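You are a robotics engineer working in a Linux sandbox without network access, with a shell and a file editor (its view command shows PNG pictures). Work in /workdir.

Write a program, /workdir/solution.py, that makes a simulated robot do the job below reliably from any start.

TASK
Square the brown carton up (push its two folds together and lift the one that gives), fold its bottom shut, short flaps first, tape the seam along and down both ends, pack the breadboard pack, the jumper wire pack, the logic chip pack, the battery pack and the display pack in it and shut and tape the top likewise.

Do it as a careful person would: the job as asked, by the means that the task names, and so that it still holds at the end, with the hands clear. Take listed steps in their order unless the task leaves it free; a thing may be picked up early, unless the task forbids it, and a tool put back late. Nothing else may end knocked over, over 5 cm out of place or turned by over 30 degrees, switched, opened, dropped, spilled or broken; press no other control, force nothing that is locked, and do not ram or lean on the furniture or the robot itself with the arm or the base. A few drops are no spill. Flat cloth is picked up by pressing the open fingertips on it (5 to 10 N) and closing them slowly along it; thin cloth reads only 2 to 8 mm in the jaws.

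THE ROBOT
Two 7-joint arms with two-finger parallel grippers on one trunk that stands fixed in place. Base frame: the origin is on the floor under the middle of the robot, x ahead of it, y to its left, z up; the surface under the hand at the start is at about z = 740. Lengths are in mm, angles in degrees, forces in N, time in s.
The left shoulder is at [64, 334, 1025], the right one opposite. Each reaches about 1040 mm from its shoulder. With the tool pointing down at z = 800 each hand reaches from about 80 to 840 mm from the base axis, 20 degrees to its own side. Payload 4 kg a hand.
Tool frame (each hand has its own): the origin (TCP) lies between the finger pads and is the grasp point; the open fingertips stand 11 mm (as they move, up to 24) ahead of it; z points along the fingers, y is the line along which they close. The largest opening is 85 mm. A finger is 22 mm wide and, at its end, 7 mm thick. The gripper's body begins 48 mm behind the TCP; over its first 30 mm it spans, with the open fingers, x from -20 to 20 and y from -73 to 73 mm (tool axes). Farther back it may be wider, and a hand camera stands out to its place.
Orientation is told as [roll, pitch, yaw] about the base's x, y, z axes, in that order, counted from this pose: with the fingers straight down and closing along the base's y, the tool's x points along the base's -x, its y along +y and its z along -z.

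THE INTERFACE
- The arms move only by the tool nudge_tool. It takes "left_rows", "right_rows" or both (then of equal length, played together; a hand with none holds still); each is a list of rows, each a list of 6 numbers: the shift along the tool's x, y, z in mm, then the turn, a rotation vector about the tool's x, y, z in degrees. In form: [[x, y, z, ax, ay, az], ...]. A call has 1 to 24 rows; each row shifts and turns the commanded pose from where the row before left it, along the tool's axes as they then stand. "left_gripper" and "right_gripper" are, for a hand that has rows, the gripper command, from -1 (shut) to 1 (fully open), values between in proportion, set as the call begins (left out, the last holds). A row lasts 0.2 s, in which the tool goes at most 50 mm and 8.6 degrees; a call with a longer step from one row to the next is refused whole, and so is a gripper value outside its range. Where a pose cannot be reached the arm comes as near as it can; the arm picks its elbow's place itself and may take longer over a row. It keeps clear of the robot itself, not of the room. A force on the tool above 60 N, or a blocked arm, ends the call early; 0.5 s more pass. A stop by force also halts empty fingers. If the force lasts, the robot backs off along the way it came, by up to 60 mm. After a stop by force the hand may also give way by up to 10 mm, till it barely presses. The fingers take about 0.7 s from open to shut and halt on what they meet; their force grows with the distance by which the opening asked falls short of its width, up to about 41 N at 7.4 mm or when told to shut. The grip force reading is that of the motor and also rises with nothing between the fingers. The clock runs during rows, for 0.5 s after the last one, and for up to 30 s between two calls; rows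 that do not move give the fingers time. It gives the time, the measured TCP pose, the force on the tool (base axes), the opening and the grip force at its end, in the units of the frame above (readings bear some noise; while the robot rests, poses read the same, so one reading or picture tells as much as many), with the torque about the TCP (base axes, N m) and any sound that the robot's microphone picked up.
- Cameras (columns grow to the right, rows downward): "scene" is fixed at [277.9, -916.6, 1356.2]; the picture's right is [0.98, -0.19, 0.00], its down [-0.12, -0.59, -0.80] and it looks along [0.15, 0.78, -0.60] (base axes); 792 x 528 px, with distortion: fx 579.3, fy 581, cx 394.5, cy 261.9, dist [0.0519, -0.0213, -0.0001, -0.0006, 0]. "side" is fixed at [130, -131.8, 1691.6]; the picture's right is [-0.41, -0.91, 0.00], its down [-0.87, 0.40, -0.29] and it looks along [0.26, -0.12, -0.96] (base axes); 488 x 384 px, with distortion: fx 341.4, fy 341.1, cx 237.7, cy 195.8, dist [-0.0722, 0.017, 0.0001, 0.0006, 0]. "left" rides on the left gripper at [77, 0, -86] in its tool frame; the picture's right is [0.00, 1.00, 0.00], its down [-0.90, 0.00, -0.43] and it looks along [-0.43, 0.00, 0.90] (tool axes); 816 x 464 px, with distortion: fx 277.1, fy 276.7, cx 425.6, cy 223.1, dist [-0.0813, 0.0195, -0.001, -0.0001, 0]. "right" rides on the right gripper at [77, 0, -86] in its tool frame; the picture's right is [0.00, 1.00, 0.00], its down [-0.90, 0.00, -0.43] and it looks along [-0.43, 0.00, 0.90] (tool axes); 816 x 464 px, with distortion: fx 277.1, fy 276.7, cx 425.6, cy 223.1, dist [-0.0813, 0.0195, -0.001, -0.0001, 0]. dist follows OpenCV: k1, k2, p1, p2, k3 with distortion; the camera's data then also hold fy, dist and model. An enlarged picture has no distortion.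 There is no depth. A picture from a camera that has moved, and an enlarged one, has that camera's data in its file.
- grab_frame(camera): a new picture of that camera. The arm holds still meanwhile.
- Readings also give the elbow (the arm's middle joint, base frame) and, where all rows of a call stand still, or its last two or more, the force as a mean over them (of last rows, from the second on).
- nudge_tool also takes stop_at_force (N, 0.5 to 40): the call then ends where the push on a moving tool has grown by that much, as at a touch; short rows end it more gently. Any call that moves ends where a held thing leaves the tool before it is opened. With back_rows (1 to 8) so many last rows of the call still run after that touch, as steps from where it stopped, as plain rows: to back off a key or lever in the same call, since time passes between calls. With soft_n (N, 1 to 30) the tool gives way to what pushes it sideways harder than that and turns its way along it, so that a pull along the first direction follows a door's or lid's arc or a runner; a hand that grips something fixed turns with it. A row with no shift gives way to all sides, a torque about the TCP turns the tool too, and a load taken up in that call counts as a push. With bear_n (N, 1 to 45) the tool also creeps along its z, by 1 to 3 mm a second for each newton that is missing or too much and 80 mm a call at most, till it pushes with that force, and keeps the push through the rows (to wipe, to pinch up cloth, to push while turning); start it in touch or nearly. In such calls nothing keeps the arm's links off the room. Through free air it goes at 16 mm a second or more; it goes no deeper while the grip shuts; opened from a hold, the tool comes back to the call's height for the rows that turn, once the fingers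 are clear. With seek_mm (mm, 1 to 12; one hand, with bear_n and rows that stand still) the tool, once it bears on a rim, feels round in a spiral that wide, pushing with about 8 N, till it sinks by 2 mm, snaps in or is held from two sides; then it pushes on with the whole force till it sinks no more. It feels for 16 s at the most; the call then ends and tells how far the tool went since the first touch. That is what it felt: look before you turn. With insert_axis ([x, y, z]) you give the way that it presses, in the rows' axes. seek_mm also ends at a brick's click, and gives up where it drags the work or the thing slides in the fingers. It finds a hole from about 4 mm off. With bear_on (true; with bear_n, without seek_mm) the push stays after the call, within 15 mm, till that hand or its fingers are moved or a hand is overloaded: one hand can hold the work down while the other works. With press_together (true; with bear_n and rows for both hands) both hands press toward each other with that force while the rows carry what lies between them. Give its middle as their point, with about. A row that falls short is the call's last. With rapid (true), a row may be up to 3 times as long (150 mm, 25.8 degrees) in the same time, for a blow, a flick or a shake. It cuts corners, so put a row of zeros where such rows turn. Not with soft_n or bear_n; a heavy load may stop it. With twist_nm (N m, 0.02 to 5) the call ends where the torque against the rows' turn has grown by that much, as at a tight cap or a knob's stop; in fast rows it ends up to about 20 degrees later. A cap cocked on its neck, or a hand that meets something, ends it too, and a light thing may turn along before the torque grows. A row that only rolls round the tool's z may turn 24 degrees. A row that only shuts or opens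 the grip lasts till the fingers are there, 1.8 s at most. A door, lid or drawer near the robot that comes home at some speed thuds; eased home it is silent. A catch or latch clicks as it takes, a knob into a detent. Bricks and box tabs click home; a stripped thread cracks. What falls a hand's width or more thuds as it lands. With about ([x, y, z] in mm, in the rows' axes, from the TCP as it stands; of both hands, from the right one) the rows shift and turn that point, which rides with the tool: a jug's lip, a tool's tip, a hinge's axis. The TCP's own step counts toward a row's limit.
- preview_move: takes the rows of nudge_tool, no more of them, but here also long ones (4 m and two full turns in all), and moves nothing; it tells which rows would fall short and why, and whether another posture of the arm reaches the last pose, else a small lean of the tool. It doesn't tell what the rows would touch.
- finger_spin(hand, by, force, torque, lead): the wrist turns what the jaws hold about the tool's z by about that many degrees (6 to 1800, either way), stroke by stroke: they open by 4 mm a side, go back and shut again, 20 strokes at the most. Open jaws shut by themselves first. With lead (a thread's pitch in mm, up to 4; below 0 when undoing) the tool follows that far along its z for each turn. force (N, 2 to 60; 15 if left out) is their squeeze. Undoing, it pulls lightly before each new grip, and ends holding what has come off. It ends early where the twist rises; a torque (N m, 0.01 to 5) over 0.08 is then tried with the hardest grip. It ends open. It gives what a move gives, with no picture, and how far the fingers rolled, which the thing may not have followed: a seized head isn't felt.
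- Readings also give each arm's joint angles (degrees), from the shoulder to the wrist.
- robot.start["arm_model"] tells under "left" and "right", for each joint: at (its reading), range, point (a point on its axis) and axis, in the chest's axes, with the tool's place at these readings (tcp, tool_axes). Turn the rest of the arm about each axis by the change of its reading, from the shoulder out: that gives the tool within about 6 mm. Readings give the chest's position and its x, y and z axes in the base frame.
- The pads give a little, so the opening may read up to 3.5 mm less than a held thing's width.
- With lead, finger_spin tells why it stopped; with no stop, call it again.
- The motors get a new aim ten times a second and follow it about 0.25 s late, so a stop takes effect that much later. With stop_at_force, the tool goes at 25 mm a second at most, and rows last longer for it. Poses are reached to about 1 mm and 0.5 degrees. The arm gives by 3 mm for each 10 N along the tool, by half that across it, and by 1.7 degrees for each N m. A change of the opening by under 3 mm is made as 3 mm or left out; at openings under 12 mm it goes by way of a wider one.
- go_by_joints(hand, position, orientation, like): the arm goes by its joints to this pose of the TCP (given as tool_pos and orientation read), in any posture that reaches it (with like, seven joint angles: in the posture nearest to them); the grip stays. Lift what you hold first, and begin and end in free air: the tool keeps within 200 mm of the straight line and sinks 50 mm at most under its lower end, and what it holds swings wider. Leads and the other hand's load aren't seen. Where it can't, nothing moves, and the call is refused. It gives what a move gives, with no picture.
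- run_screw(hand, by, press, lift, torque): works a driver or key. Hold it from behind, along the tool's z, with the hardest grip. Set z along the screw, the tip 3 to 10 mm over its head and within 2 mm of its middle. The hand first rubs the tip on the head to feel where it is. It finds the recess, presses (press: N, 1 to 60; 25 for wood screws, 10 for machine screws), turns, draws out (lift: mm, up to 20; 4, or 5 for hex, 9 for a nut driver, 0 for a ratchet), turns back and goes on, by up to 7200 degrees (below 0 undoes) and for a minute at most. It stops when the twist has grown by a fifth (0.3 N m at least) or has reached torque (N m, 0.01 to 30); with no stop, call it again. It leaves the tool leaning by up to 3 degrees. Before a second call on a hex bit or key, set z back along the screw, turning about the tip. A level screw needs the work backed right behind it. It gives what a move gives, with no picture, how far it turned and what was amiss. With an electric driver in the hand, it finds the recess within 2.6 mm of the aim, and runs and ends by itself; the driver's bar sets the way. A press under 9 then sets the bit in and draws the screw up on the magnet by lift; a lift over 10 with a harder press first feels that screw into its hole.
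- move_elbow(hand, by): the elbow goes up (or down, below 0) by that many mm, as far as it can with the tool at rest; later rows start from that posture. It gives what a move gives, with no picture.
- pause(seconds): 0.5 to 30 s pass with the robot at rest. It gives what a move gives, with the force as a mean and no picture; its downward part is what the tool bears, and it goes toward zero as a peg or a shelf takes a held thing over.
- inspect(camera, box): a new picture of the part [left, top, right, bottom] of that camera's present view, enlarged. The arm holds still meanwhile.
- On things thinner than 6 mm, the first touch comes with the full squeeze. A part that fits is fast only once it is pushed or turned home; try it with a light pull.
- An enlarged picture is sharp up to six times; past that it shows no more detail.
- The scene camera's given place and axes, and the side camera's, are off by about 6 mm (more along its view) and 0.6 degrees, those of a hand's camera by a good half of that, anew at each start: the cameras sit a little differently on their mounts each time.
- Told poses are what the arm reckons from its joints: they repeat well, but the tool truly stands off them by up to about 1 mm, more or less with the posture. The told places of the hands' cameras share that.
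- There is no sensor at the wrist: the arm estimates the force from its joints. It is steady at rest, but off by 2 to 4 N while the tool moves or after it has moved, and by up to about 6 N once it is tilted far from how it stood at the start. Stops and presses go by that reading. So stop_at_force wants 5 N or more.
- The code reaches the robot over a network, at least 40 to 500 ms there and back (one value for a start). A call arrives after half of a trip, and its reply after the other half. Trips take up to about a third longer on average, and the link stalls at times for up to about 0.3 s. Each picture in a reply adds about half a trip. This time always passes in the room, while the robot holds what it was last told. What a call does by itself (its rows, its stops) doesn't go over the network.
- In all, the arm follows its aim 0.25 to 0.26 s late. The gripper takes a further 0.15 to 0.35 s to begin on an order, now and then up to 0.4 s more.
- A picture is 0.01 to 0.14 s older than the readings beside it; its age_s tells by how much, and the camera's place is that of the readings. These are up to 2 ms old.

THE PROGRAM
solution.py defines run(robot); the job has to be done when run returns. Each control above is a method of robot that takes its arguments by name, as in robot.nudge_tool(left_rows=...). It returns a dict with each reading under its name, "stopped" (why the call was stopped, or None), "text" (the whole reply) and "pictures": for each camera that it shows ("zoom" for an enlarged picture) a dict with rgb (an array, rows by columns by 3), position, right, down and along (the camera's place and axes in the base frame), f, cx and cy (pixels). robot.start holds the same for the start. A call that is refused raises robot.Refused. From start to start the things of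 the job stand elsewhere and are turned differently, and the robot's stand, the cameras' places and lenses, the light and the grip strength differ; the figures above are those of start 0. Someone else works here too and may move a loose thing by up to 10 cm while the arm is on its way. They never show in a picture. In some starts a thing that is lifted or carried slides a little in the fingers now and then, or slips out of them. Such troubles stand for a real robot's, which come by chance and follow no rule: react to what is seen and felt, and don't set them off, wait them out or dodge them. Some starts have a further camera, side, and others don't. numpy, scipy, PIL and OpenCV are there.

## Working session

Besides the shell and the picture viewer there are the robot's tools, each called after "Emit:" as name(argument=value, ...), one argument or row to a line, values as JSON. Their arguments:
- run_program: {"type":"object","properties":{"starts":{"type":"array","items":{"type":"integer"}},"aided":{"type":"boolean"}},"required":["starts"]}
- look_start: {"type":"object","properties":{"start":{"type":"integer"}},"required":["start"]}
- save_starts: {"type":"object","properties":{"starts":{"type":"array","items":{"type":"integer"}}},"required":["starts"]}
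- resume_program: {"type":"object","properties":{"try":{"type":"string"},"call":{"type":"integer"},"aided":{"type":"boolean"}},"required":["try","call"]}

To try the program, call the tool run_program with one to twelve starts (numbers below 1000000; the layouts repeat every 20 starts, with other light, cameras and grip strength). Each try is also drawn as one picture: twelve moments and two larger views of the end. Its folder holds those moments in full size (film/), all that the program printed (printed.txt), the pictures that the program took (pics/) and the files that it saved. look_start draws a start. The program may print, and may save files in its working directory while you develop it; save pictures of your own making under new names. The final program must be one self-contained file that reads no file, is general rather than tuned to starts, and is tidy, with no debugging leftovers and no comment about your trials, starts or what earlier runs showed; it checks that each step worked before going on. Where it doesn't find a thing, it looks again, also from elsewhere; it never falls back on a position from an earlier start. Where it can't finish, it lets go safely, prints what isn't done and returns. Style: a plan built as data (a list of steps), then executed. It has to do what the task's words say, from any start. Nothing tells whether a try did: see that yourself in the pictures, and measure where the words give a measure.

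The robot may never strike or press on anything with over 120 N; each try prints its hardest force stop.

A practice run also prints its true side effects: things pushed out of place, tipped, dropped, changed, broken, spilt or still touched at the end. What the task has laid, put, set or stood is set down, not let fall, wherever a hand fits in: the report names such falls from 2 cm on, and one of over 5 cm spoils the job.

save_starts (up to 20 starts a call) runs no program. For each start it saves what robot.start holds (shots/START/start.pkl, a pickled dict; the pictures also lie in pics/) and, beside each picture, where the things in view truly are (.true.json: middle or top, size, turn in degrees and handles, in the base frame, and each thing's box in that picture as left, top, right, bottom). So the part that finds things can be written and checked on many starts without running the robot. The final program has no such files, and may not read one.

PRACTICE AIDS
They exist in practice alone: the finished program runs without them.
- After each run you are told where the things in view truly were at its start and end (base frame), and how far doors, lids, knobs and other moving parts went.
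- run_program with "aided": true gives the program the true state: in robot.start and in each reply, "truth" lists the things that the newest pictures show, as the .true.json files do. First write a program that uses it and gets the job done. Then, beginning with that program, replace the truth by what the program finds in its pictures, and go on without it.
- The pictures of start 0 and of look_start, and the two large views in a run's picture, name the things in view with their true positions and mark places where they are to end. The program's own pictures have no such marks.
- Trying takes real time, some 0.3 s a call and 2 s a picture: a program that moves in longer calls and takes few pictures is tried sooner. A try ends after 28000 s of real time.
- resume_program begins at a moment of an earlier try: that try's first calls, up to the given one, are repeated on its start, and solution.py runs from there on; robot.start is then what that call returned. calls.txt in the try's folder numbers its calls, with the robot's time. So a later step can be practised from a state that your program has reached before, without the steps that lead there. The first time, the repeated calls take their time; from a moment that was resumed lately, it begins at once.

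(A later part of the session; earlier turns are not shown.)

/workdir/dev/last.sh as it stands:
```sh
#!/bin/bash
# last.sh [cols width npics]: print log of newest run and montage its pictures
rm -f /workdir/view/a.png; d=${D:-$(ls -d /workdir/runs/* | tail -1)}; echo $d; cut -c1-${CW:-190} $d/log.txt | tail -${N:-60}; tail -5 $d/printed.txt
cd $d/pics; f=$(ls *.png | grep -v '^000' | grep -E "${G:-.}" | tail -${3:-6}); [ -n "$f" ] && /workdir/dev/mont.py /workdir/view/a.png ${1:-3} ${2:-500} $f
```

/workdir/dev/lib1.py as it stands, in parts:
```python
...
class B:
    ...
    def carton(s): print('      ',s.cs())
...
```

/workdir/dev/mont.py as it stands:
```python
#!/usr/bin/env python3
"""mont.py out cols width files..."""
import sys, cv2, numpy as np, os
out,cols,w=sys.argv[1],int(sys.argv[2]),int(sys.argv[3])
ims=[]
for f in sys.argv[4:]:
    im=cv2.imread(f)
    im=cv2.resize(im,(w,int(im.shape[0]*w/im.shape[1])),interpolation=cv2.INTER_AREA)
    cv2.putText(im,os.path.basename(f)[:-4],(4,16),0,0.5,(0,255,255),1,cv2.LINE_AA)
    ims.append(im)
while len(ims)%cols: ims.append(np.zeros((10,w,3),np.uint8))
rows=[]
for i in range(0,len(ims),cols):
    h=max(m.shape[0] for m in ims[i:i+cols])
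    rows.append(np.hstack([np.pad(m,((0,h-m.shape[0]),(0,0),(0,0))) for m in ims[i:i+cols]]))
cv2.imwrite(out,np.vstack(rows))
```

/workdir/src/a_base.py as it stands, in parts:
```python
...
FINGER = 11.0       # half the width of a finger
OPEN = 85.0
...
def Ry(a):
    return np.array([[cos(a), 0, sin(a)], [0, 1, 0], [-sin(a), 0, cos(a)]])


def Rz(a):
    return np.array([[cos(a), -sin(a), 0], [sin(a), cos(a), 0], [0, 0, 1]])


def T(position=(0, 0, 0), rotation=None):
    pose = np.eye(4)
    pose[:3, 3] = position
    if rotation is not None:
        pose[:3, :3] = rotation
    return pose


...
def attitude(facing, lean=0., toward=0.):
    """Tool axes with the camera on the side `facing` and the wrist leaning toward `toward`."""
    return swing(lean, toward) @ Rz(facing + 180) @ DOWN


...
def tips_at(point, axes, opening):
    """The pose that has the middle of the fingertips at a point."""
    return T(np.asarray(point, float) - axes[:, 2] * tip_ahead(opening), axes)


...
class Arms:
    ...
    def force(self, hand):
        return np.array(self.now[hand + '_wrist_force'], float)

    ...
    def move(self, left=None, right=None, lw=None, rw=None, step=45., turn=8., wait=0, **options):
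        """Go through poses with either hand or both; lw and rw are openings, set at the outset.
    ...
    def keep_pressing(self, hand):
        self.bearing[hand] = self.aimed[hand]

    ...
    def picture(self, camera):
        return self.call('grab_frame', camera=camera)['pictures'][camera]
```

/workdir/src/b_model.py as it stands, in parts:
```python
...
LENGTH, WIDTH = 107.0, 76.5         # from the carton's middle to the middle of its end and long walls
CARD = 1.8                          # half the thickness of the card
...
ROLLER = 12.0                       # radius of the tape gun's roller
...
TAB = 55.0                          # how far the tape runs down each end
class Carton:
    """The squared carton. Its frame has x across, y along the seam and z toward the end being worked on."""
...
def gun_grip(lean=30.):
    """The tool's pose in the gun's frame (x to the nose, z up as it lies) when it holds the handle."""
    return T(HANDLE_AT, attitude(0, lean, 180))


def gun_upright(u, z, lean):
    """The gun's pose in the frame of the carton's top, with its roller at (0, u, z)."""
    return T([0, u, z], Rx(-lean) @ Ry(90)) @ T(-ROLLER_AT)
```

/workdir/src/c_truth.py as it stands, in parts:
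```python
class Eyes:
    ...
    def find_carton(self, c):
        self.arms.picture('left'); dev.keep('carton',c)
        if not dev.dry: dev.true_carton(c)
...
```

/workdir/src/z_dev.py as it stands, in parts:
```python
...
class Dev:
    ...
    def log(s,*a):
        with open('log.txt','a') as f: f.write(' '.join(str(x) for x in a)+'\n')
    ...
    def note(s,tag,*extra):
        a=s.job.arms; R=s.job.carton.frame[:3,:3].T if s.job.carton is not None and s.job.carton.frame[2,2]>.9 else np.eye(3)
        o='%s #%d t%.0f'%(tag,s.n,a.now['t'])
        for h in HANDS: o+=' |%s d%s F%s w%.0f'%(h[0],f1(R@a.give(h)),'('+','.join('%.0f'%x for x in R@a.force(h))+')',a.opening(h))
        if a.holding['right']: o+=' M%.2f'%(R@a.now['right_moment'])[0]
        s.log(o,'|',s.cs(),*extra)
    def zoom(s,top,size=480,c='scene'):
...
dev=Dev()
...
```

Emit:
resume_program(
  try="032_start17",
  call=119,
  aided=true,
)

```text
start 17: the program ran to its end; ended at 337 s after 37 calls; force stops 0; side effects: parcel front bottom is still touched; tape gun is still touched; picture: runs/038_start17/film.png
truly, at the start (base frame, mm): brown carton middle [382.0, -163.0, 742.0], turned -77.0 degrees; breadboard pack middle [479.0, 35.0, 753.0], turned 83.0 degrees; brown carton inside top [344.0, -172.0, 818.0], turned -77.0 degrees; jumper wire pack middle [499.0, 118.0, 758.0], turned 83.0 degrees; logic chip pack middle [365.0, 47.0, 756.0], turned 83.0 degrees; battery pack middle [397.0, 128.0, 757.0], turned 83.0 degrees; display pack middle [306.0, 138.0, 755.0], turned 83.0 degrees; brown carton back wall middle [417.0, -309.0, 751.0], turned to 178.0 degrees (shut 90.0, open 0.0); brown carton back top flap middle [498.0, -289.0, 751.0], turned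 to 0.0 degrees (shut 90.0, open 0.0); brown carton back bottom flap middle [335.0, -328.0, 751.0], turned to 0.0 degrees (shut 90.0, open 0.0); red tape gun middle [405.0, -512.0, 769.0], turned 7.0 degrees; brown carton front top flap middle [464.0, -144.0, 742.0], turned to 0.0 degrees (shut 90.0, open 0.0); black goods tray middle [405.0, 84.0, 746.0], turned 83.0 degrees; brown carton left wall middle [375.0, -134.0, 748.0], turned to 2.0 degrees (shut 90.0, open 0.0); brown carton left top flap middle [453.0, -115.0, 748.0], turned to 0.0 degrees (shut 90.0, open 0.0); brown carton front bottom flap middle [301.0, -182.0, 742.0], turned to 0.0 degrees (shut 90.0, open 0.0)
truly, at the end (base frame, mm): brown carton middle [441.0, -137.0, 861.0], turned -160.0 degrees; breadboard pack middle [484.0, 16.0, 753.0], turned 83.0 degrees; brown carton inside top [468.0, -209.0, 901.0], turned -160.0 degrees; jumper wire pack middle [504.0, 99.0, 758.0], turned 83.0 degrees; logic chip pack middle [374.0, 10.0, 756.0], turned 83.0 degrees; battery pack middle [402.0, 109.0, 757.0], turned 83.0 degrees; display pack middle [312.0, 120.0, 755.0], turned 83.0 degrees; brown carton front bottom flap middle [454.0, -173.0, 907.0], turned to 90.3 degrees (shut 90.0, open 0.0); red tape gun middle [366.0, -384.0, 1085.0], turned -33.0 degrees; brown carton left bottom flap middle [530.0, -186.0, 903.0], turned to 90.0 degrees (shut 90.0, open 0.0); brown carton right bottom flap middle [401.0, -235.0, 903.0], turned to 90.0 degrees (shut 90.0, open 0.0); brown carton back bottom flap middle [476.0, -247.0, 907.0], turned to 90.3 degrees (shut 90.0, open 0.0); brown carton left wall middle [566.0, -174.0, 861.0], turned to 88.2 degrees (shut 90.0, open 0.0); brown carton right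 wall middle [365.0, -247.0, 861.0], turned to 88.2 degrees (shut 90.0, open 0.0); brown carton front top flap middle [441.0, -136.0, 778.0], turned to -1.6 degrees (shut 90.0, open 0.0); brown carton back wall middle [490.0, -283.0, 861.0], turned to 91.8 degrees (shut 90.0, open 0.0)
truly, parts that move: brown carton back wall turns from 90 (shut) to 0 (open) degrees: 178 at the start, 91.8 to 178 on the way, 91.8 at the end; brown carton back top flap turns from 90 (shut) to 0 (open) degrees: 0 at the start, 0 to 0 on the way, 0 at the end; brown carton back bottom flap turns from 90 (shut) to 0 (open) degrees: 0 at the start, 0 to 90.4 on the way, 90.3 at the end; brown carton front top flap turns from 90 (shut) to 0 (open) degrees: 0 at the start, -1.9 to 0.3 on the way, -1.6 at the end; brown carton left wall turns from 90 (shut) to 0 (open) degrees: 2 at the start, 2 to 88.2 on the way, 88.2 at the end; brown carton left top flap turns from 90 (shut) to 0 (open) degrees: 0 at the start, 0 to 0 on the way, 0 at the end; brown carton front bottom flap turns from 90 (shut) to 0 (open) degrees: 0 at the start, 0 to 90.4 on the way, 90.3 at the end; brown carton right bottom flap turns from 90 (shut) to 0 (open) degrees: 89.9 at the start, 89.9 to 90.2 on the way, 90 at the end
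```

```bash
cd /workdir; G=zoom dev/last.sh 3 520 6
```

```text
/workdir/runs/038_start17
str #2 t270 |l d(1.0,-6.5,7.2) F(0,-8,20) w87 |r d(0.6,0.2,-0.1) F(-1,1,-6) w22 M-0.30 | C(440,-134,861)y-160 t90 lw=88
  carton #3 (464.0,-207.2,861.0) yaw -69.9 moved (74.5,25.2,0.0) 0.1 skew -1.9 flaps (90.3,90.3,90.0,90.0)
u70 th-5 w0 #6 t277 |l d(1.0,-6.3,7.2) F(0,-8,19) w87 |r d(0.4,2.4,6.3) F(0,3,10) w22 M-0.22 | C(440,-135,861)y-160 t90 lw=88
u70 th-5 w8 #10 t284 |l d(1.0,-6.1,7.2) F(0,-8,19) w87 |r d(0.6,1.4,5.9) F(-2,3,8) w22 M-0.26 | C(440,-134,861)y-160 t90 lw=88
u70 th-20 w8 #14 t292 |l d(1.0,-6.0,7.2) F(0,-8,19) w87 |r d(0.5,2.3,6.8) F(-2,2,11) w22 M0.69 | C(440,-134,861)y-160 t90 lw=88
  TXT#16 heard: rip
  TXT#18 heard: rip
u70 th8 w8 #18 t300 |l d(1.2,-5.6,7.1) F(1,-8,19) w87 |r d(-0.4,0.9,6.5) F(-1,1,11) w22 M-0.83 | C(440,-134,861)y-160 t90 lw=88
  TXT#22 stopped in row 4 (left hand): the held thing left the tool; the commanded pose is now the measured one
let go #23 t307 |l d(-0.8,-0.3,0.1) F(1,-0,-2) w85 |r d(-1.0,-0.1,6.6) F(-1,-0,11) w22 M-0.75 | C(441,-135,861)y-160 t90 lw=88
anchor #25 t312 |l d(2.4,0.1,11.5) F(-1,2,20) w86 |r d(-0.7,-0.2,6.3) F(-0,-1,11) w22 M-0.71 | C(442,-137,861)y-160 t90 ftf=-2 lw=88
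  TXT#26 heard: rip, rip, rip
  TXT#27 heard: rip
end #27 t320 |l d(2.4,-0.2,11.5) F(-1,2,20) w86 |r d(-0.0,0.3,-0.6) F(-1,1,0) w23 M0.33 | C(441,-137,861)y-160 t90 ftf=-2 lw=88
  TXT#29 heard: rip
over #29 t323 |l d(2.4,-0.2,11.5) F(-1,2,20) w86 |r d(-0.1,-0.4,2.2) F(-3,-1,8) w25 M1.34 | C(441,-137,861)y-160 t90 ftf=-2 lw=88
  TXT#31 heard: rip
down #31 t326 |l d(2.8,-0.2,11.5) F(-0,2,19) w86 |r d(-0.8,-0.0,2.5) F(-3,-1,8) w32 M1.79 | C(442,-138,861)y-160 t90 ftf=-2 lw=88
off #33 t329 |l d(2.8,-0.2,11.5) F(0,2,19) w86 |r d(-0.3,-0.5,3.2) F(-2,-2,11) w37 M2.19 | C(442,-138,861)y-160 t90 ftf=-2 lw=88
cut #34 t332 |l d(3.1,-0.1,11.4) F(1,2,18) w86 |r d(1.5,2.3,7.2) F(-2,-4,26) w45 M3.68 | C(442,-138,861)y-160 t90 ftf=-2 lw=88
  TXT#36 heard: snap
away #36 t336 |l d(2.3,-0.2,11.5) F(-1,2,20) w86 |r d(0.6,0.9,-1.5) F(-1,0,-5) w22 M-0.44 | C(441,-137,861)y-160 t90 ftf=-2 lw=88
```

View /workdir/view/a.png

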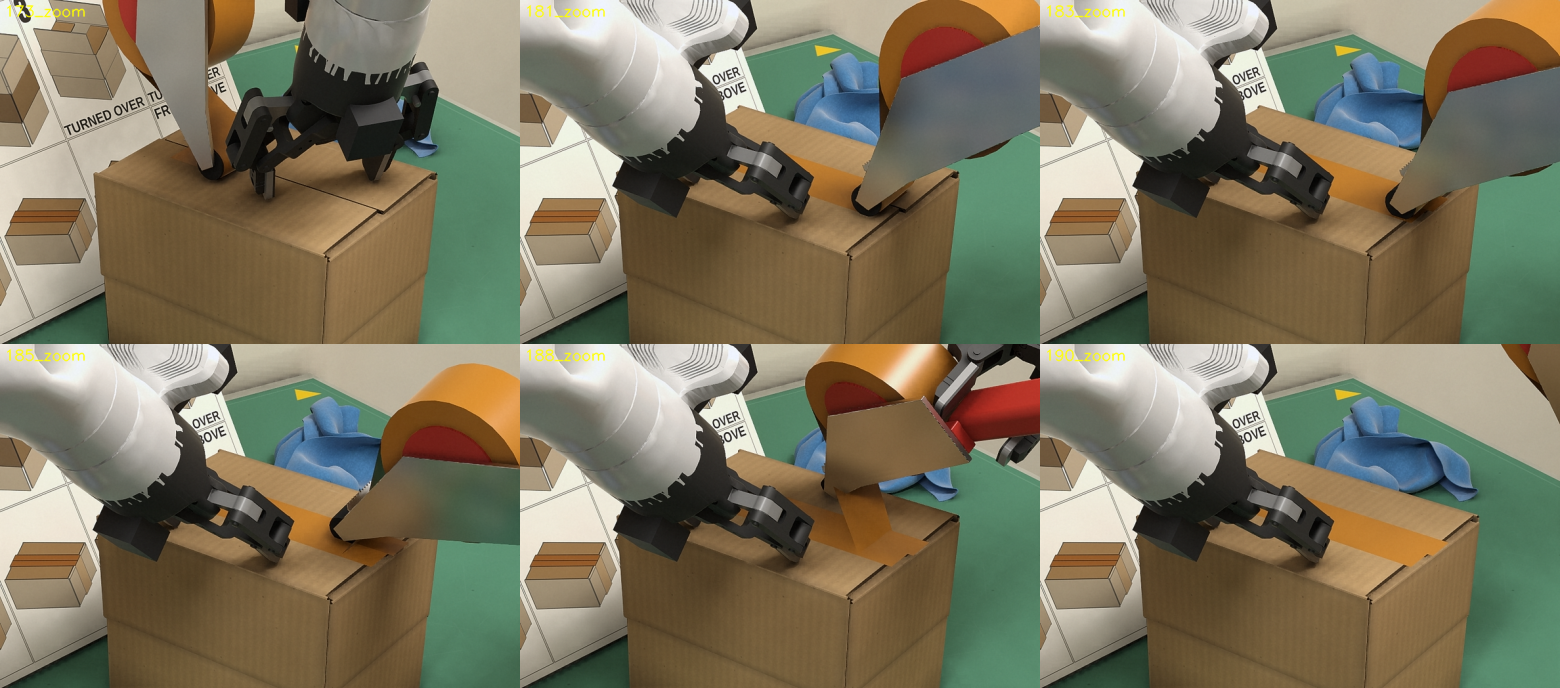

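```bash
cd /workdir
cat > dev/m2.py <<'EOF'
def main(job):
    a=job.arms
    job.carton=Carton(T([389.5,-232.5,861],Rz(-70))); top=job.carton.top(); a.holding['right']=22
    def straddle(height):
        axes = attitude(55, 25, 235)
        return top @ tips_at(np.array([0, -55, height]) + FINGER * axes[:, 0], axes, OPEN)
    def anchor(height, x=-58):
        axes = attitude(0, 45, 180)
        return top @ tips_at(np.array([x, 0, height]) + FINGER * axes[:, 0], axes, OPEN)
    def gun(u, z, lean, x=0, yaw=0):
        return top @ T([x, u, 0],Rz(yaw)) @ gun_upright(0, z, lean) @ gun_grip(31)
    end = LENGTH + CARD + ROLLER
    a.move(left=straddle(-12),step=5); a.keep_pressing('left')
    a.move(right=[gun(0, 30, -10, 140), gun(end, 30, -5, 10), gun(end + 20, 0, 0),gun(end+10,-40,8)])
    def off(tag):
        dev.note(tag); a.move(right=[gun(end+15,-20,8),gun(end+15,40,0),gun(end+15,110,-5)],step=40); dev.note(' off')
    a.move(right=[gun(end+10,-25,8,0,-7),gun(end-8,-25,8,0,-7)],step=8)
    a.move(right=[gun(end-8,-25,8,0,y) for y in np.arange(-7,4.1,.5)]); off('sweep')
    for x,yaw in ((22,3),(-22,-7)):
        a.move(right=[gun(end+20,0,0),gun(end+10,-45,8,x,yaw)])
        a.move(right=gun(end-8,-45,8,x,yaw),step=8,wait=3)
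        a.move(right=gun(end-8,-10,8,x,yaw),step=8); off('x%d'%x)
    a.move(right=gun(0, 60, -10, 230))
    top=top@T([0,88,0])
    a.move(left=straddle(-10),step=12); a.keep_pressing('left'); dev.note('str')
    job.eyes.find_carton(job.carton); top=job.carton.top()
    a.move(right=[gun(90, 30, -5, 100), gun(95, 20, -5)]); a.sounds=[]
    a.move(right=[gun(95,8,-5),gun(30,8,-5)],step=10); dev.note('tack')
    a.keep_pressing('right')
    a.move(left=straddle(45), step=12); dev.note('let go')
    a.move(left=[T(top[:3, :3] @ [-80, -10, 0]) @ straddle(60), anchor(60, -75), anchor(10)], step=30)
    a.move(left=anchor(-13), step=8); a.keep_pressing('left'); dev.note('anchor')
    a.move(right=[gun(-20,6,-35),gun(-95, 4, -54)], step=10, turn=4); dev.note('end')
    a.move(right=[gun(-113, 5, -54), gun(-127, 2, -54), gun(-128, -6, -54), gun(-115, -7, -54)], step=5); dev.note('over')
    dev.zoom(top,400)
    a.move(right=gun(-115, -55, -54), step=8); dev.note('down')
    dev.zoom(top,400)
    a.move(right=[gun(-end - 8, -TAB, -50), gun(-end - 14, -TAB - 10, -40)], step=6, turn=4); dev.note('off')
    a.move(right=gun(-end - 22, -TAB - 18, -15), step=6, turn=4); dev.note('cut')
    dev.zoom(top,400)
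    a.move(right=[gun(-end - 45, -TAB, -15), gun(-end - 45, 30, -15, 120)], step=25); dev.note('away')
    dev.zoom(top,400)
    a.move(left=anchor(40),step=12)
    a.move(left=[anchor(100,-100),tips_at([560,-60,930],attitude(270,30,90),OPEN)]); a.picture('left')
EOF
./build dev/m2.py
```

```text
(no output)
```

Emit:
resume_program(
  try="032_start17",
  call=119,
  aided=true,
)

```text
start 17: the program ran to its end; ended at 352 s after 38 calls; force stops 0; side effects: tape gun is still touched; picture: runs/039_start17/film.png
truly, at the start (base frame, mm): brown carton middle [382.0, -163.0, 742.0], turned -77.0 degrees; breadboard pack middle [479.0, 35.0, 753.0], turned 83.0 degrees; brown carton inside top [344.0, -172.0, 818.0], turned -77.0 degrees; jumper wire pack middle [499.0, 118.0, 758.0], turned 83.0 degrees; logic chip pack middle [365.0, 47.0, 756.0], turned 83.0 degrees; battery pack middle [397.0, 128.0, 757.0], turned 83.0 degrees; display pack middle [306.0, 138.0, 755.0], turned 83.0 degrees; brown carton back wall middle [417.0, -309.0, 751.0], turned to 178.0 degrees (shut 90.0, open 0.0); brown carton back top flap middle [498.0, -289.0, 751.0], turned to 0.0 degrees (shut 90.0, open 0.0); brown carton back bottom flap middle [335.0, -328.0, 751.0], turned to 0.0 degrees (shut 90.0, open 0.0); red tape gun middle [405.0, -512.0, 769.0], turned 7.0 degrees; brown carton front top flap middle [464.0, -144.0, 742.0], turned to 0.0 degrees (shut 90.0, open 0.0); black goods tray middle [405.0, 84.0, 746.0], turned 83.0 degrees; brown carton left wall middle [375.0, -134.0, 748.0], turned to 2.0 degrees (shut 90.0, open 0.0); brown carton left top flap middle [453.0, -115.0, 748.0], turned to 0.0 degrees (shut 90.0, open 0.0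); brown carton front bottom flap middle [301.0, -182.0, 742.0], turned to 0.0 degrees (shut 90.0, open 0.0)
truly, at the end (base frame, mm): brown carton middle [449.0, -143.0, 861.0], turned -159.0 degrees; breadboard pack middle [484.0, 16.0, 753.0], turned 83.0 degrees; brown carton inside top [477.0, -215.0, 901.0], turned -159.0 degrees; jumper wire pack middle [504.0, 99.0, 758.0], turned 83.0 degrees; logic chip pack middle [374.0, 10.0, 756.0], turned 83.0 degrees; battery pack middle [402.0, 109.0, 757.0], turned 83.0 degrees; display pack middle [312.0, 120.0, 755.0], turned 83.0 degrees; red tape gun middle [360.0, -372.0, 1078.0], turned 17.0 degrees; brown carton left bottom flap middle [544.0, -191.0, 904.0], turned to 88.7 degrees (shut 90.0, open 0.0); brown carton left wall middle [579.0, -176.0, 861.0], turned to 92.3 degrees (shut 90.0, open 0.0); brown carton front bottom flap middle [460.0, -172.0, 930.0], turned to 53.2 degrees (shut 90.0, open 0.0); brown carton left top flap middle [579.0, -176.0, 782.0], turned to -0.0 degrees (shut 90.0, open 0.0); carton leaflet middle [710.0, -141.0, 873.0], turned -79.0 degrees; brown carton back bottom flap middle [499.0, -256.0, 930.0], turned to 52.9 degrees (shut 90.0, open 0.0); brown carton front top flap middle [449.0, -142.0, 778.0], turned to -1.6 degrees (shut 90.0, open 0.0); brown carton right bottom flap middle [415.0, -237.0, 904.0], turned to 88.7 degrees (shut 90.0, open 0.0)
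truly, parts that move: brown carton back wall turns from 90 (shut) to 0 (open) degrees: 178 at the start, 87.6 to 178 on the way, 87.7 at the end; brown carton back top flap turns from 90 (shut) to 0 (open) degrees: 0 at the start, 0 to 0 on the way, 0 at the end; brown carton back bottom flap turns from 90 (shut) to 0 (open) degrees: 0 at the start, 0 to 90.3 on the way, 52.9 at the end; brown carton front top flap turns from 90 (shut) to 0 (open) degrees: 0 at the start, -10.9 to 0 on the way, -1.6 at the end; brown carton left wall turns from 90 (shut) to 0 (open) degrees: 2 at the start, 2 to 92.4 on the way, 92.3 at the end; brown carton left top flap turns from 90 (shut) to 0 (open) degrees: 0 at the start, 0 to 0 on the way, -0 at the end; brown carton front bottom flap turns from 90 (shut) to 0 (open) degrees: 0 at the start, 0 to 90.4 on the way, 53.2 at the end; brown carton right bottom flap turns from 90 (shut) to 0 (open) degrees: 89.9 at the start, 88.7 to 90.7 on the way, 88.7 at the end
```

```bash
cd /workdir; G='zoom|left' dev/last.sh 3 520 5
```

```text
/workdir/runs/039_start17
sweep #4 t279 |l d(0.7,1.7,9.2) F(-1,0,22) w87 |r d(2.9,4.0,1.0) F(-1,6,-5) w22 M0.68 | C(365,-160,861)y-160 t90 lw=88
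 off #5 t281 |l d(1.0,1.7,9.2) F(-1,1,22) w87 |r d(1.9,0.9,-0.4) F(-0,1,-5) w22 M-0.29 | C(365,-160,861)y-160 t90 lw=88
  TXT#8 heard: rip
x22 #8 t287 |l d(1.0,1.7,9.2) F(-1,1,22) w87 |r d(2.2,2.8,-0.1) F(0,4,-6) w22 M0.58 | C(365,-160,861)y-160 t90 lw=88
  TXT#9 heard: snap
 off #9 t289 |l d(1.0,1.8,9.2) F(-1,1,22) w87 |r d(2.3,1.1,-0.3) F(-0,1,-7) w22 M-0.35 | C(365,-160,861)y-160 t90 lw=88
x-22 #12 t295 |l d(1.0,1.7,9.2) F(-1,1,22) w87 |r d(3.0,3.1,-0.2) F(0,4,-5) w22 M0.40 | C(365,-161,861)y-160 t90 lw=88
 off #13 t297 |l d(1.1,1.8,9.1) F(-1,1,23) w87 |r d(1.7,1.1,-0.6) F(-1,0,-5) w22 M-0.22 | C(365,-161,861)y-160 t90 lw=88
str #15 t305 |l d(1.2,-6.7,6.8) F(-2,-8,18) w87 |r d(0.4,-1.2,-0.9) F(-0,0,-5) w22 M-0.37 | C(440,-134,861)y-160 t90 lw=88
  carton #16 (463.5,-207.5,861.0) yaw -70.5 moved (74.0,25.0,0.0) -0.5 skew -1.7 flaps (90.3,90.3,90.0,90.0)
  TXT#17 heard: rip
tack #18 t312 |l d(1.0,-6.5,6.7) F(-1,-7,18) w87 |r d(0.4,4.3,16.4) F(-2,4,26) w22 M0.22 | C(440,-134,861)y-160 t90 lw=88
  TXT#19 heard: rip
  TXT#19 stopped in row 4 (left hand): the held thing left the tool; the commanded pose is now the measured one
let go #20 t315 |l d(-0.2,-0.3,-1.2) F(-1,2,-1) w85 |r d(-0.2,1.4,16.4) F(-0,4,29) w22 M0.18 | C(439,-132,861)y-160 t90 bbf=53 lw=88
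anchor #22 t321 |l d(4.7,-1.0,10.5) F(1,2,15) w86 |r d(-1.1,0.3,13.4) F(-2,4,23) w22 M-0.14 | C(445,-148,860)y-160 t90 bbf=53 ftf=-11 lw=88
end #24 t328 |l d(2.8,-1.1,10.7) F(-4,1,18) w86 |r d(0.5,-0.6,-0.9) F(-1,1,0) w24 M0.43 | C(444,-147,861)y-160 t90 bbf=53 ftf=-10 lw=88
  TXT#25 heard: rip
over #25 t332 |l d(2.9,-1.0,10.9) F(-3,1,17) w86 |r d(-0.5,-2.5,-2.7) F(-2,-5,-4) w22 M-1.09 | C(444,-147,860)y-160 t90 bbf=53 ftf=-10 lw=92
  TXT#28 heard: rip
down #28 t335 |l d(2.8,-1.0,10.9) F(-3,1,18) w86 |r d(-0.4,-2.4,-2.5) F(-1,-4,-4) w22 M-1.04 | C(444,-147,860)y-160 t90 bbf=53 ftf=-10 lw=92
off #30 t338 |l d(2.8,-1.0,10.9) F(-4,1,18) w86 |r d(0.2,-0.1,-1.5) F(-1,-0,-5) w22 M-0.44 | C(444,-147,860)y-160 t90 bbf=53 ftf=-10 lw=92
cut #31 t341 |l d(3.1,5.8,9.7) F(2,7,13) w87 |r d(-1.2,-8.2,7.7) F(1,-23,24) w22 M-0.74 | C(455,-142,860)y-159 t90 bbf=53 ftf=-11 lw=92
  TXT#33 heard: snap
away #33 t344 |l d(2.4,5.4,10.2) F(-1,6,16) w87 |r d(0.6,-0.8,-2.0) F(-0,1,-6) w22 M-0.44 | C(454,-141,861)y-159 t90 bbf=53 ftf=-10 lw=92
  TXT#35 stopped in row 4 (left hand): the held thing left the tool; the commanded pose is now the measured one
```

View /workdir/view/a.png

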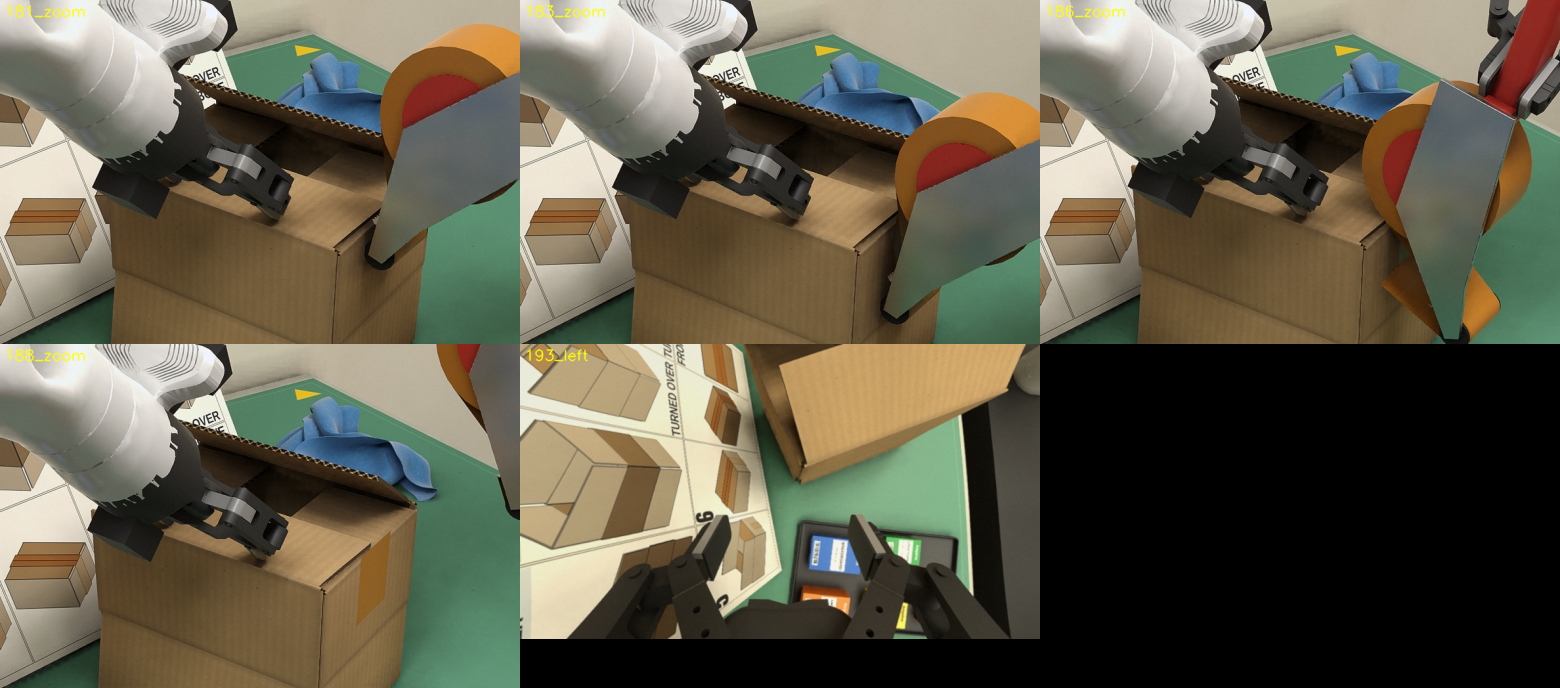

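```bash
cd /workdir && ls runs/039_start17/film runs/039_start17/pics; sed -n '119,160p' runs/039_start17/calls.txt | tr '\n' ';'; dev/mont.py view/a.png 2 780 runs/039_start17/film/{09,10}* runs/039_start17/pics/*left.png
```

```text
runs/039_start17/film:
00_264s.png
01_279s.png
02_279s.png
03_295s.png
04_312s.png
05_312s.png
06_328s.png
07_328s.png
08_332s.png
09_351s.png
10_351s.png
11_352s.png

runs/039_start17/pics:
150_left.json
150_left.png
168_left.json
168_left.png
180_scene.json
180_scene.png
181_zoom.json
181_zoom.png
183_zoom.json
183_zoom.png
186_zoom.json
186_zoom.png
188_zoom.json
188_zoom.png
193_left.json
193_left.png
119 264.0 s grab_frame;120 265.7 s nudge_tool;121 271.3 s nudge_tool;122 273.4 s nudge_tool;123 278.9 s nudge_tool;124 281.0 s nudge_tool;125 282.9 s nudge_tool;126 285.1 s nudge_tool;127 287.0 s nudge_tool;128 288.9 s nudge_tool;129 290.8 s nudge_tool;130 292.9 s nudge_tool;131 294.9 s nudge_tool;132 296.8 s nudge_tool;133 302.9 s nudge_tool;134 305.4 s nudge_tool;135 305.9 s grab_frame;136 308.9 s nudge_tool;137 311.6 s nudge_tool;138 313.6 s nudge_tool;139 314.8 s nudge_tool;140 319.1 s nudge_tool;141 320.6 s nudge_tool;142 326.4 s nudge_tool;143 328.3 s nudge_tool;144 331.7 s nudge_tool;145 332.0 s grab_frame;146 332.6 s inspect;147 335.0 s nudge_tool;148 335.4 s inspect;149 337.7 s nudge_tool;150 341.3 s nudge_tool;151 341.6 s inspect;152 344.4 s nudge_tool;153 344.8 s inspect;154 346.4 s nudge_tool;155 348.4 s nudge_tool;156 350.9 s nudge_tool;157 351.3 s grab_frame;
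```

View /workdir/view/a.png

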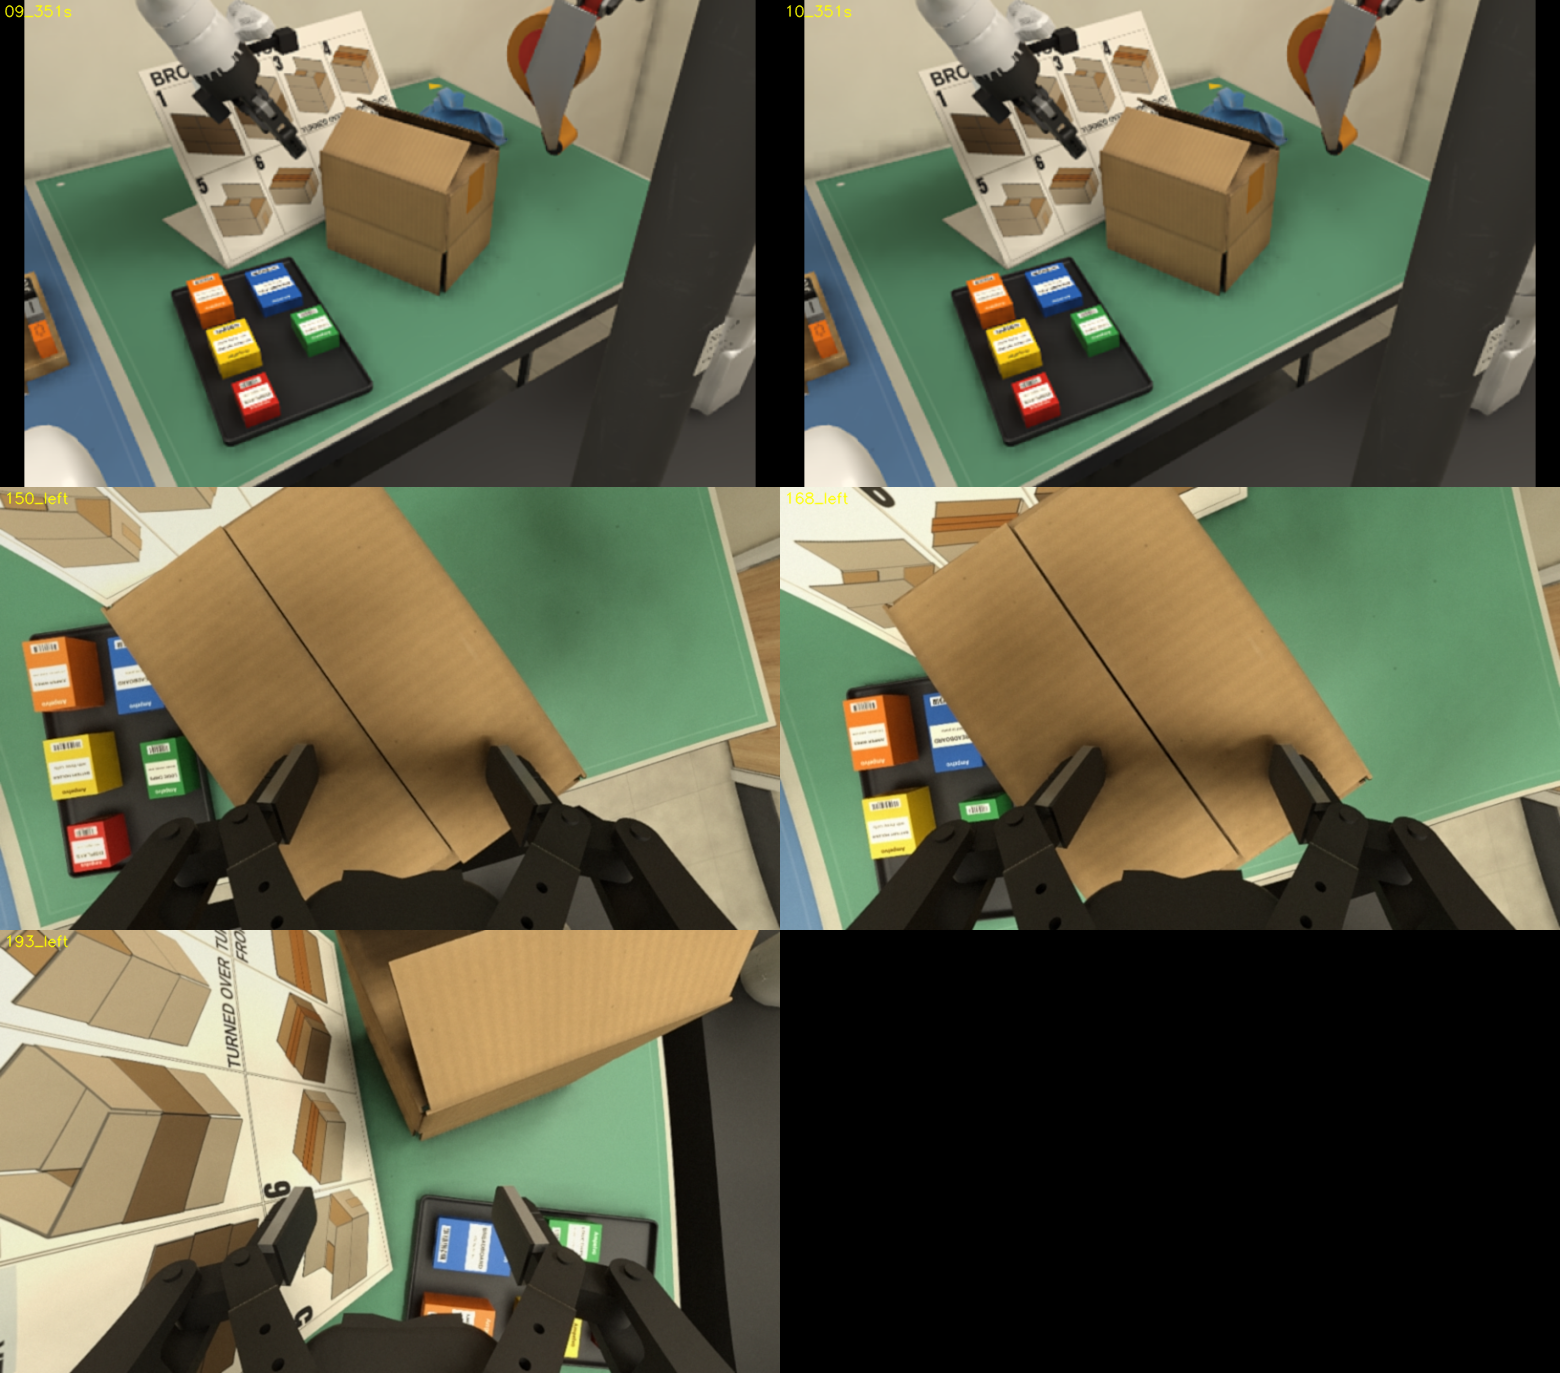

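```bash
cd /workdir && dev/mont.py view/a.png 2 780 runs/039_start17/film/{01,03,04,06}*
```

```text
(no output)
```

View /workdir/view/a.png

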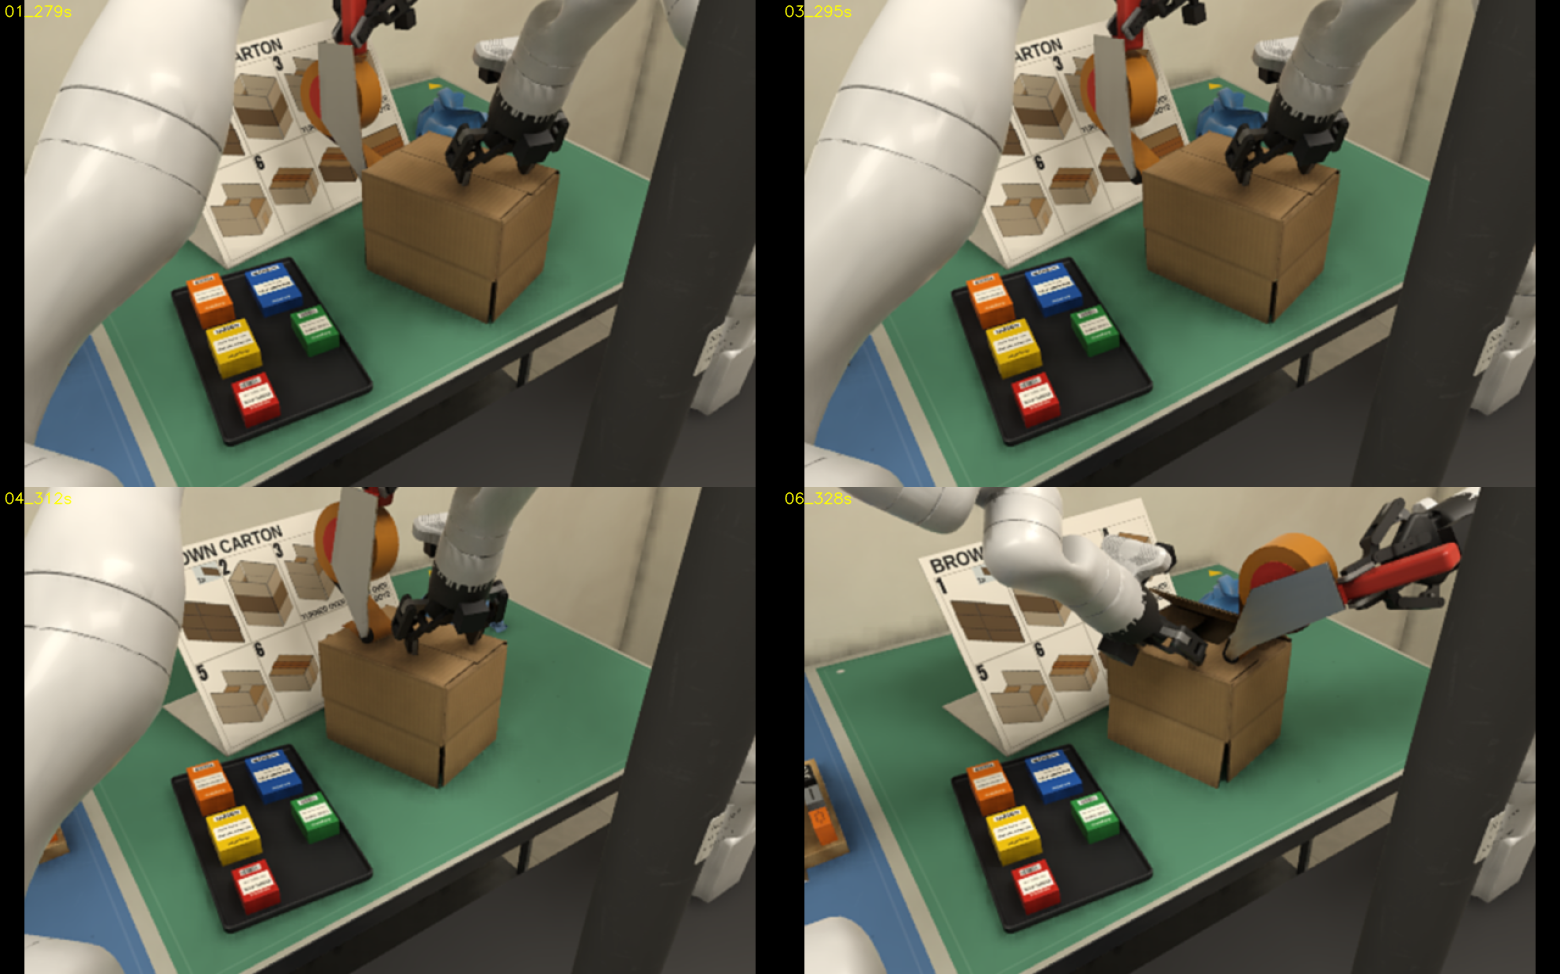

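```bash
cd /workdir
cat > dev/m2.py <<'EOF'
def main(job):
    a=job.arms
    job.carton=Carton(T([389.5,-232.5,861],Rz(-70))); top=job.carton.top(); a.holding['right']=22
    def straddle(height):
        axes = attitude(55, 25, 235)
        return top @ tips_at(np.array([0, -55, height]) + FINGER * axes[:, 0], axes, OPEN)
    def gun(u, z, lean, x=0, yaw=0, roll=0):
        return top @ T([x, u, z],Rz(yaw)@Ry(roll)) @ gun_upright(0, 0, lean) @ gun_grip(31)
    end = LENGTH + CARD + ROLLER
    a.move(left=straddle(-12),step=5); a.keep_pressing('left')
    a.move(right=[gun(0, 30, -10, 140), gun(end, 30, -5, 10), gun(end + 20, 0, 0)])
    def wall(z,x,yaw):
        a.sounds=[]
        a.move(right=[gun(end+20,0,3),gun(end+8,z,8,x,yaw)])
        a.move(right=[gun(end-8,z,8,x,yaw),gun(end-8,z+5,8,x,yaw)],step=6,wait=1); f=a.force('right')@top[:3,1]
        a.move(right=[gun(end+15,z,8),gun(end+15,40,0),gun(end+15,z+125,-5)]); dev.log('wall',z,x,yaw,'F%.0f'%f,a.sounds); return a.sounds
    for x in (4,8,12,16,20):
        if wall(-52,x,3): break
    for x in (-4,-8,-12,-16,-20,-26):
        if wall(-32,x,-7): break
    wall(-52,22,3)
    a.picture('right')
    def lid(u,x,roll):
        a.sounds=[]
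        a.move(right=gun(u,25,-5,x,0,roll))
        a.move(right=[gun(u,9,-5,x,0,roll),gun(u-5,9,-5,x,0,roll)],step=6,wait=1); f=a.force('right')[2]
        a.move(right=[gun(u,125,-5)]); dev.log('lid',u,x,roll,'F%.0f'%f,a.sounds); return a.sounds
    for x in (0,5,10,15,20):
        if lid(90,x,-3): break
    for r in (-1.5,-.75,0,.75,1.5):
        if lid(55,0,r): break
    a.picture('right'); dev.note('done')
EOF
./build dev/m2.py
```

```text
(no output)
```

Emit:
resume_program(
  try="032_start17",
  call=119,
  aided=true,
)

```text
start 17: the program ran to its end; ended at 360 s after 49 calls; force stops 0; side effects: parcel back bottom is still touched; parcel front bottom is still touched; tape gun is still touched; picture: runs/040_start17/film.png
truly, at the start (base frame, mm): brown carton middle [382.0, -163.0, 742.0], turned -77.0 degrees; breadboard pack middle [479.0, 35.0, 753.0], turned 83.0 degrees; brown carton inside top [344.0, -172.0, 818.0], turned -77.0 degrees; jumper wire pack middle [499.0, 118.0, 758.0], turned 83.0 degrees; logic chip pack middle [365.0, 47.0, 756.0], turned 83.0 degrees; battery pack middle [397.0, 128.0, 757.0], turned 83.0 degrees; display pack middle [306.0, 138.0, 755.0], turned 83.0 degrees; brown carton back wall middle [417.0, -309.0, 751.0], turned to 178.0 degrees (shut 90.0, open 0.0); brown carton back top flap middle [498.0, -289.0, 751.0], turned to 0.0 degrees (shut 90.0, open 0.0); brown carton back bottom flap middle [335.0, -328.0, 751.0], turned to 0.0 degrees (shut 90.0, open 0.0); red tape gun middle [405.0, -512.0, 769.0], turned 7.0 degrees; brown carton front top flap middle [464.0, -144.0, 742.0], turned to 0.0 degrees (shut 90.0, open 0.0); black goods tray middle [405.0, 84.0, 746.0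], turned 83.0 degrees; brown carton left wall middle [375.0, -134.0, 748.0], turned to 2.0 degrees (shut 90.0, open 0.0); brown carton left top flap middle [453.0, -115.0, 748.0], turned to 0.0 degrees (shut 90.0, open 0.0); brown carton front bottom flap middle [301.0, -182.0, 742.0], turned to 0.0 degrees (shut 90.0, open 0.0)
truly, at the end (base frame, mm): brown carton middle [365.0, -161.0, 861.0], turned -160.0 degrees; breadboard pack middle [484.0, 16.0, 753.0], turned 83.0 degrees; brown carton inside top [391.0, -233.0, 901.0], turned -160.0 degrees; jumper wire pack middle [504.0, 99.0, 758.0], turned 83.0 degrees; logic chip pack middle [374.0, 10.0, 756.0], turned 83.0 degrees; battery pack middle [402.0, 109.0, 757.0], turned 83.0 degrees; display pack middle [312.0, 120.0, 755.0], turned 83.0 degrees; brown carton right bottom flap middle [324.0, -258.0, 903.0], turned to 90.0 degrees (shut 90.0, open 0.0); brown carton back bottom flap middle [400.0, -271.0, 907.0], turned to 90.3 degrees (shut 90.0, open 0.0); brown carton front bottom flap middle [378.0, -197.0, 907.0], turned to 90.3 degrees (shut 90.0, open 0.0); red tape gun middle [478.0, -200.0, 1167.0], turned 71.0 degrees; brown carton right wall middle [288.0, -270.0, 861.0], turned to 88.4 degrees (shut 90.0, open 0.0); brown carton back wall middle [413.0, -307.0, 861.0], turned to 91.6 degrees (shut 90.0, open 0.0); brown carton left bottom flap middle [453.0, -210.0, 903.0], turned to 90.0 degrees (shut 90.0, open 0.0); brown carton right top flap middle [288.0, -270.0, 781.0], turned to -0.0 degrees (shut 90.0, open 0.0); brown carton left wall middle [489.0, -198.0, 861.0], turned to 88.4 degrees (shut 90.0, open 0.0)
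truly, parts that move: brown carton back wall turns from 90 (shut) to 0 (open) degrees: 178 at the start, 91.6 to 178 on the way, 91.6 at the end; brown carton back top flap turns from 90 (shut) to 0 (open) degrees: 0 at the start, 0 to 0 on the way, 0 at the end; brown carton back bottom flap turns from 90 (shut) to 0 (open) degrees: 0 at the start, 0 to 90.4 on the way, 90.3 at the end; brown carton front top flap turns from 90 (shut) to 0 (open) degrees: 0 at the start, 0 to 0 on the way, 0 at the end; brown carton left wall turns from 90 (shut) to 0 (open) degrees: 2 at the start, 2 to 88.4 on the way, 88.4 at the end; brown carton left top flap turns from 90 (shut) to 0 (open) degrees: 0 at the start, 0 to 0 on the way, 0 at the end; brown carton front bottom flap turns from 90 (shut) to 0 (open) degrees: 0 at the start, 0 to 90.4 on the way, 90.3 at the end; brown carton right bottom flap turns from 90 (shut) to 0 (open) degrees: 89.9 at the start, 89.9 to 90.8 on the way, 90 at the end
```

```bash
cd /workdir; G='right' dev/last.sh 2 600 2 | grep -v 'TXT.*heard'
```

```text
/workdir/runs/040_start17
wall -52 4 3 F7 []
wall -52 8 3 F5 []
wall -52 12 3 F5 []
wall -52 16 3 F7 []
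wall -52 20 3 F5 []
wall -32 -4 -7 F3 []
wall -32 -8 -7 F3 []
wall -32 -12 -7 F3 []
wall -32 -16 -7 F3 []
wall -32 -20 -7 F2 []
wall -32 -26 -7 F4 []
wall -52 22 3 F5 []
lid 90 0 -3 F25 []
lid 90 5 -3 F24 ['rip, snap']
lid 55 0 -1.5 F24 ['rip, snap']
done #49 t359 |l d(1.2,1.5,8.9) F(-1,2,20) w88 |r d(2.9,0.8,-2.7) F(-0,1,-6) w22 M-0.35 | C(365,-161,861)y-160 t90 lw=88
```

```bash
cd /workdir && dev/mont.py view/a.png 2 780 runs/032_start17/pics/142_right.png runs/040_start17/pics/*right.png
```

```text
(no output)
```

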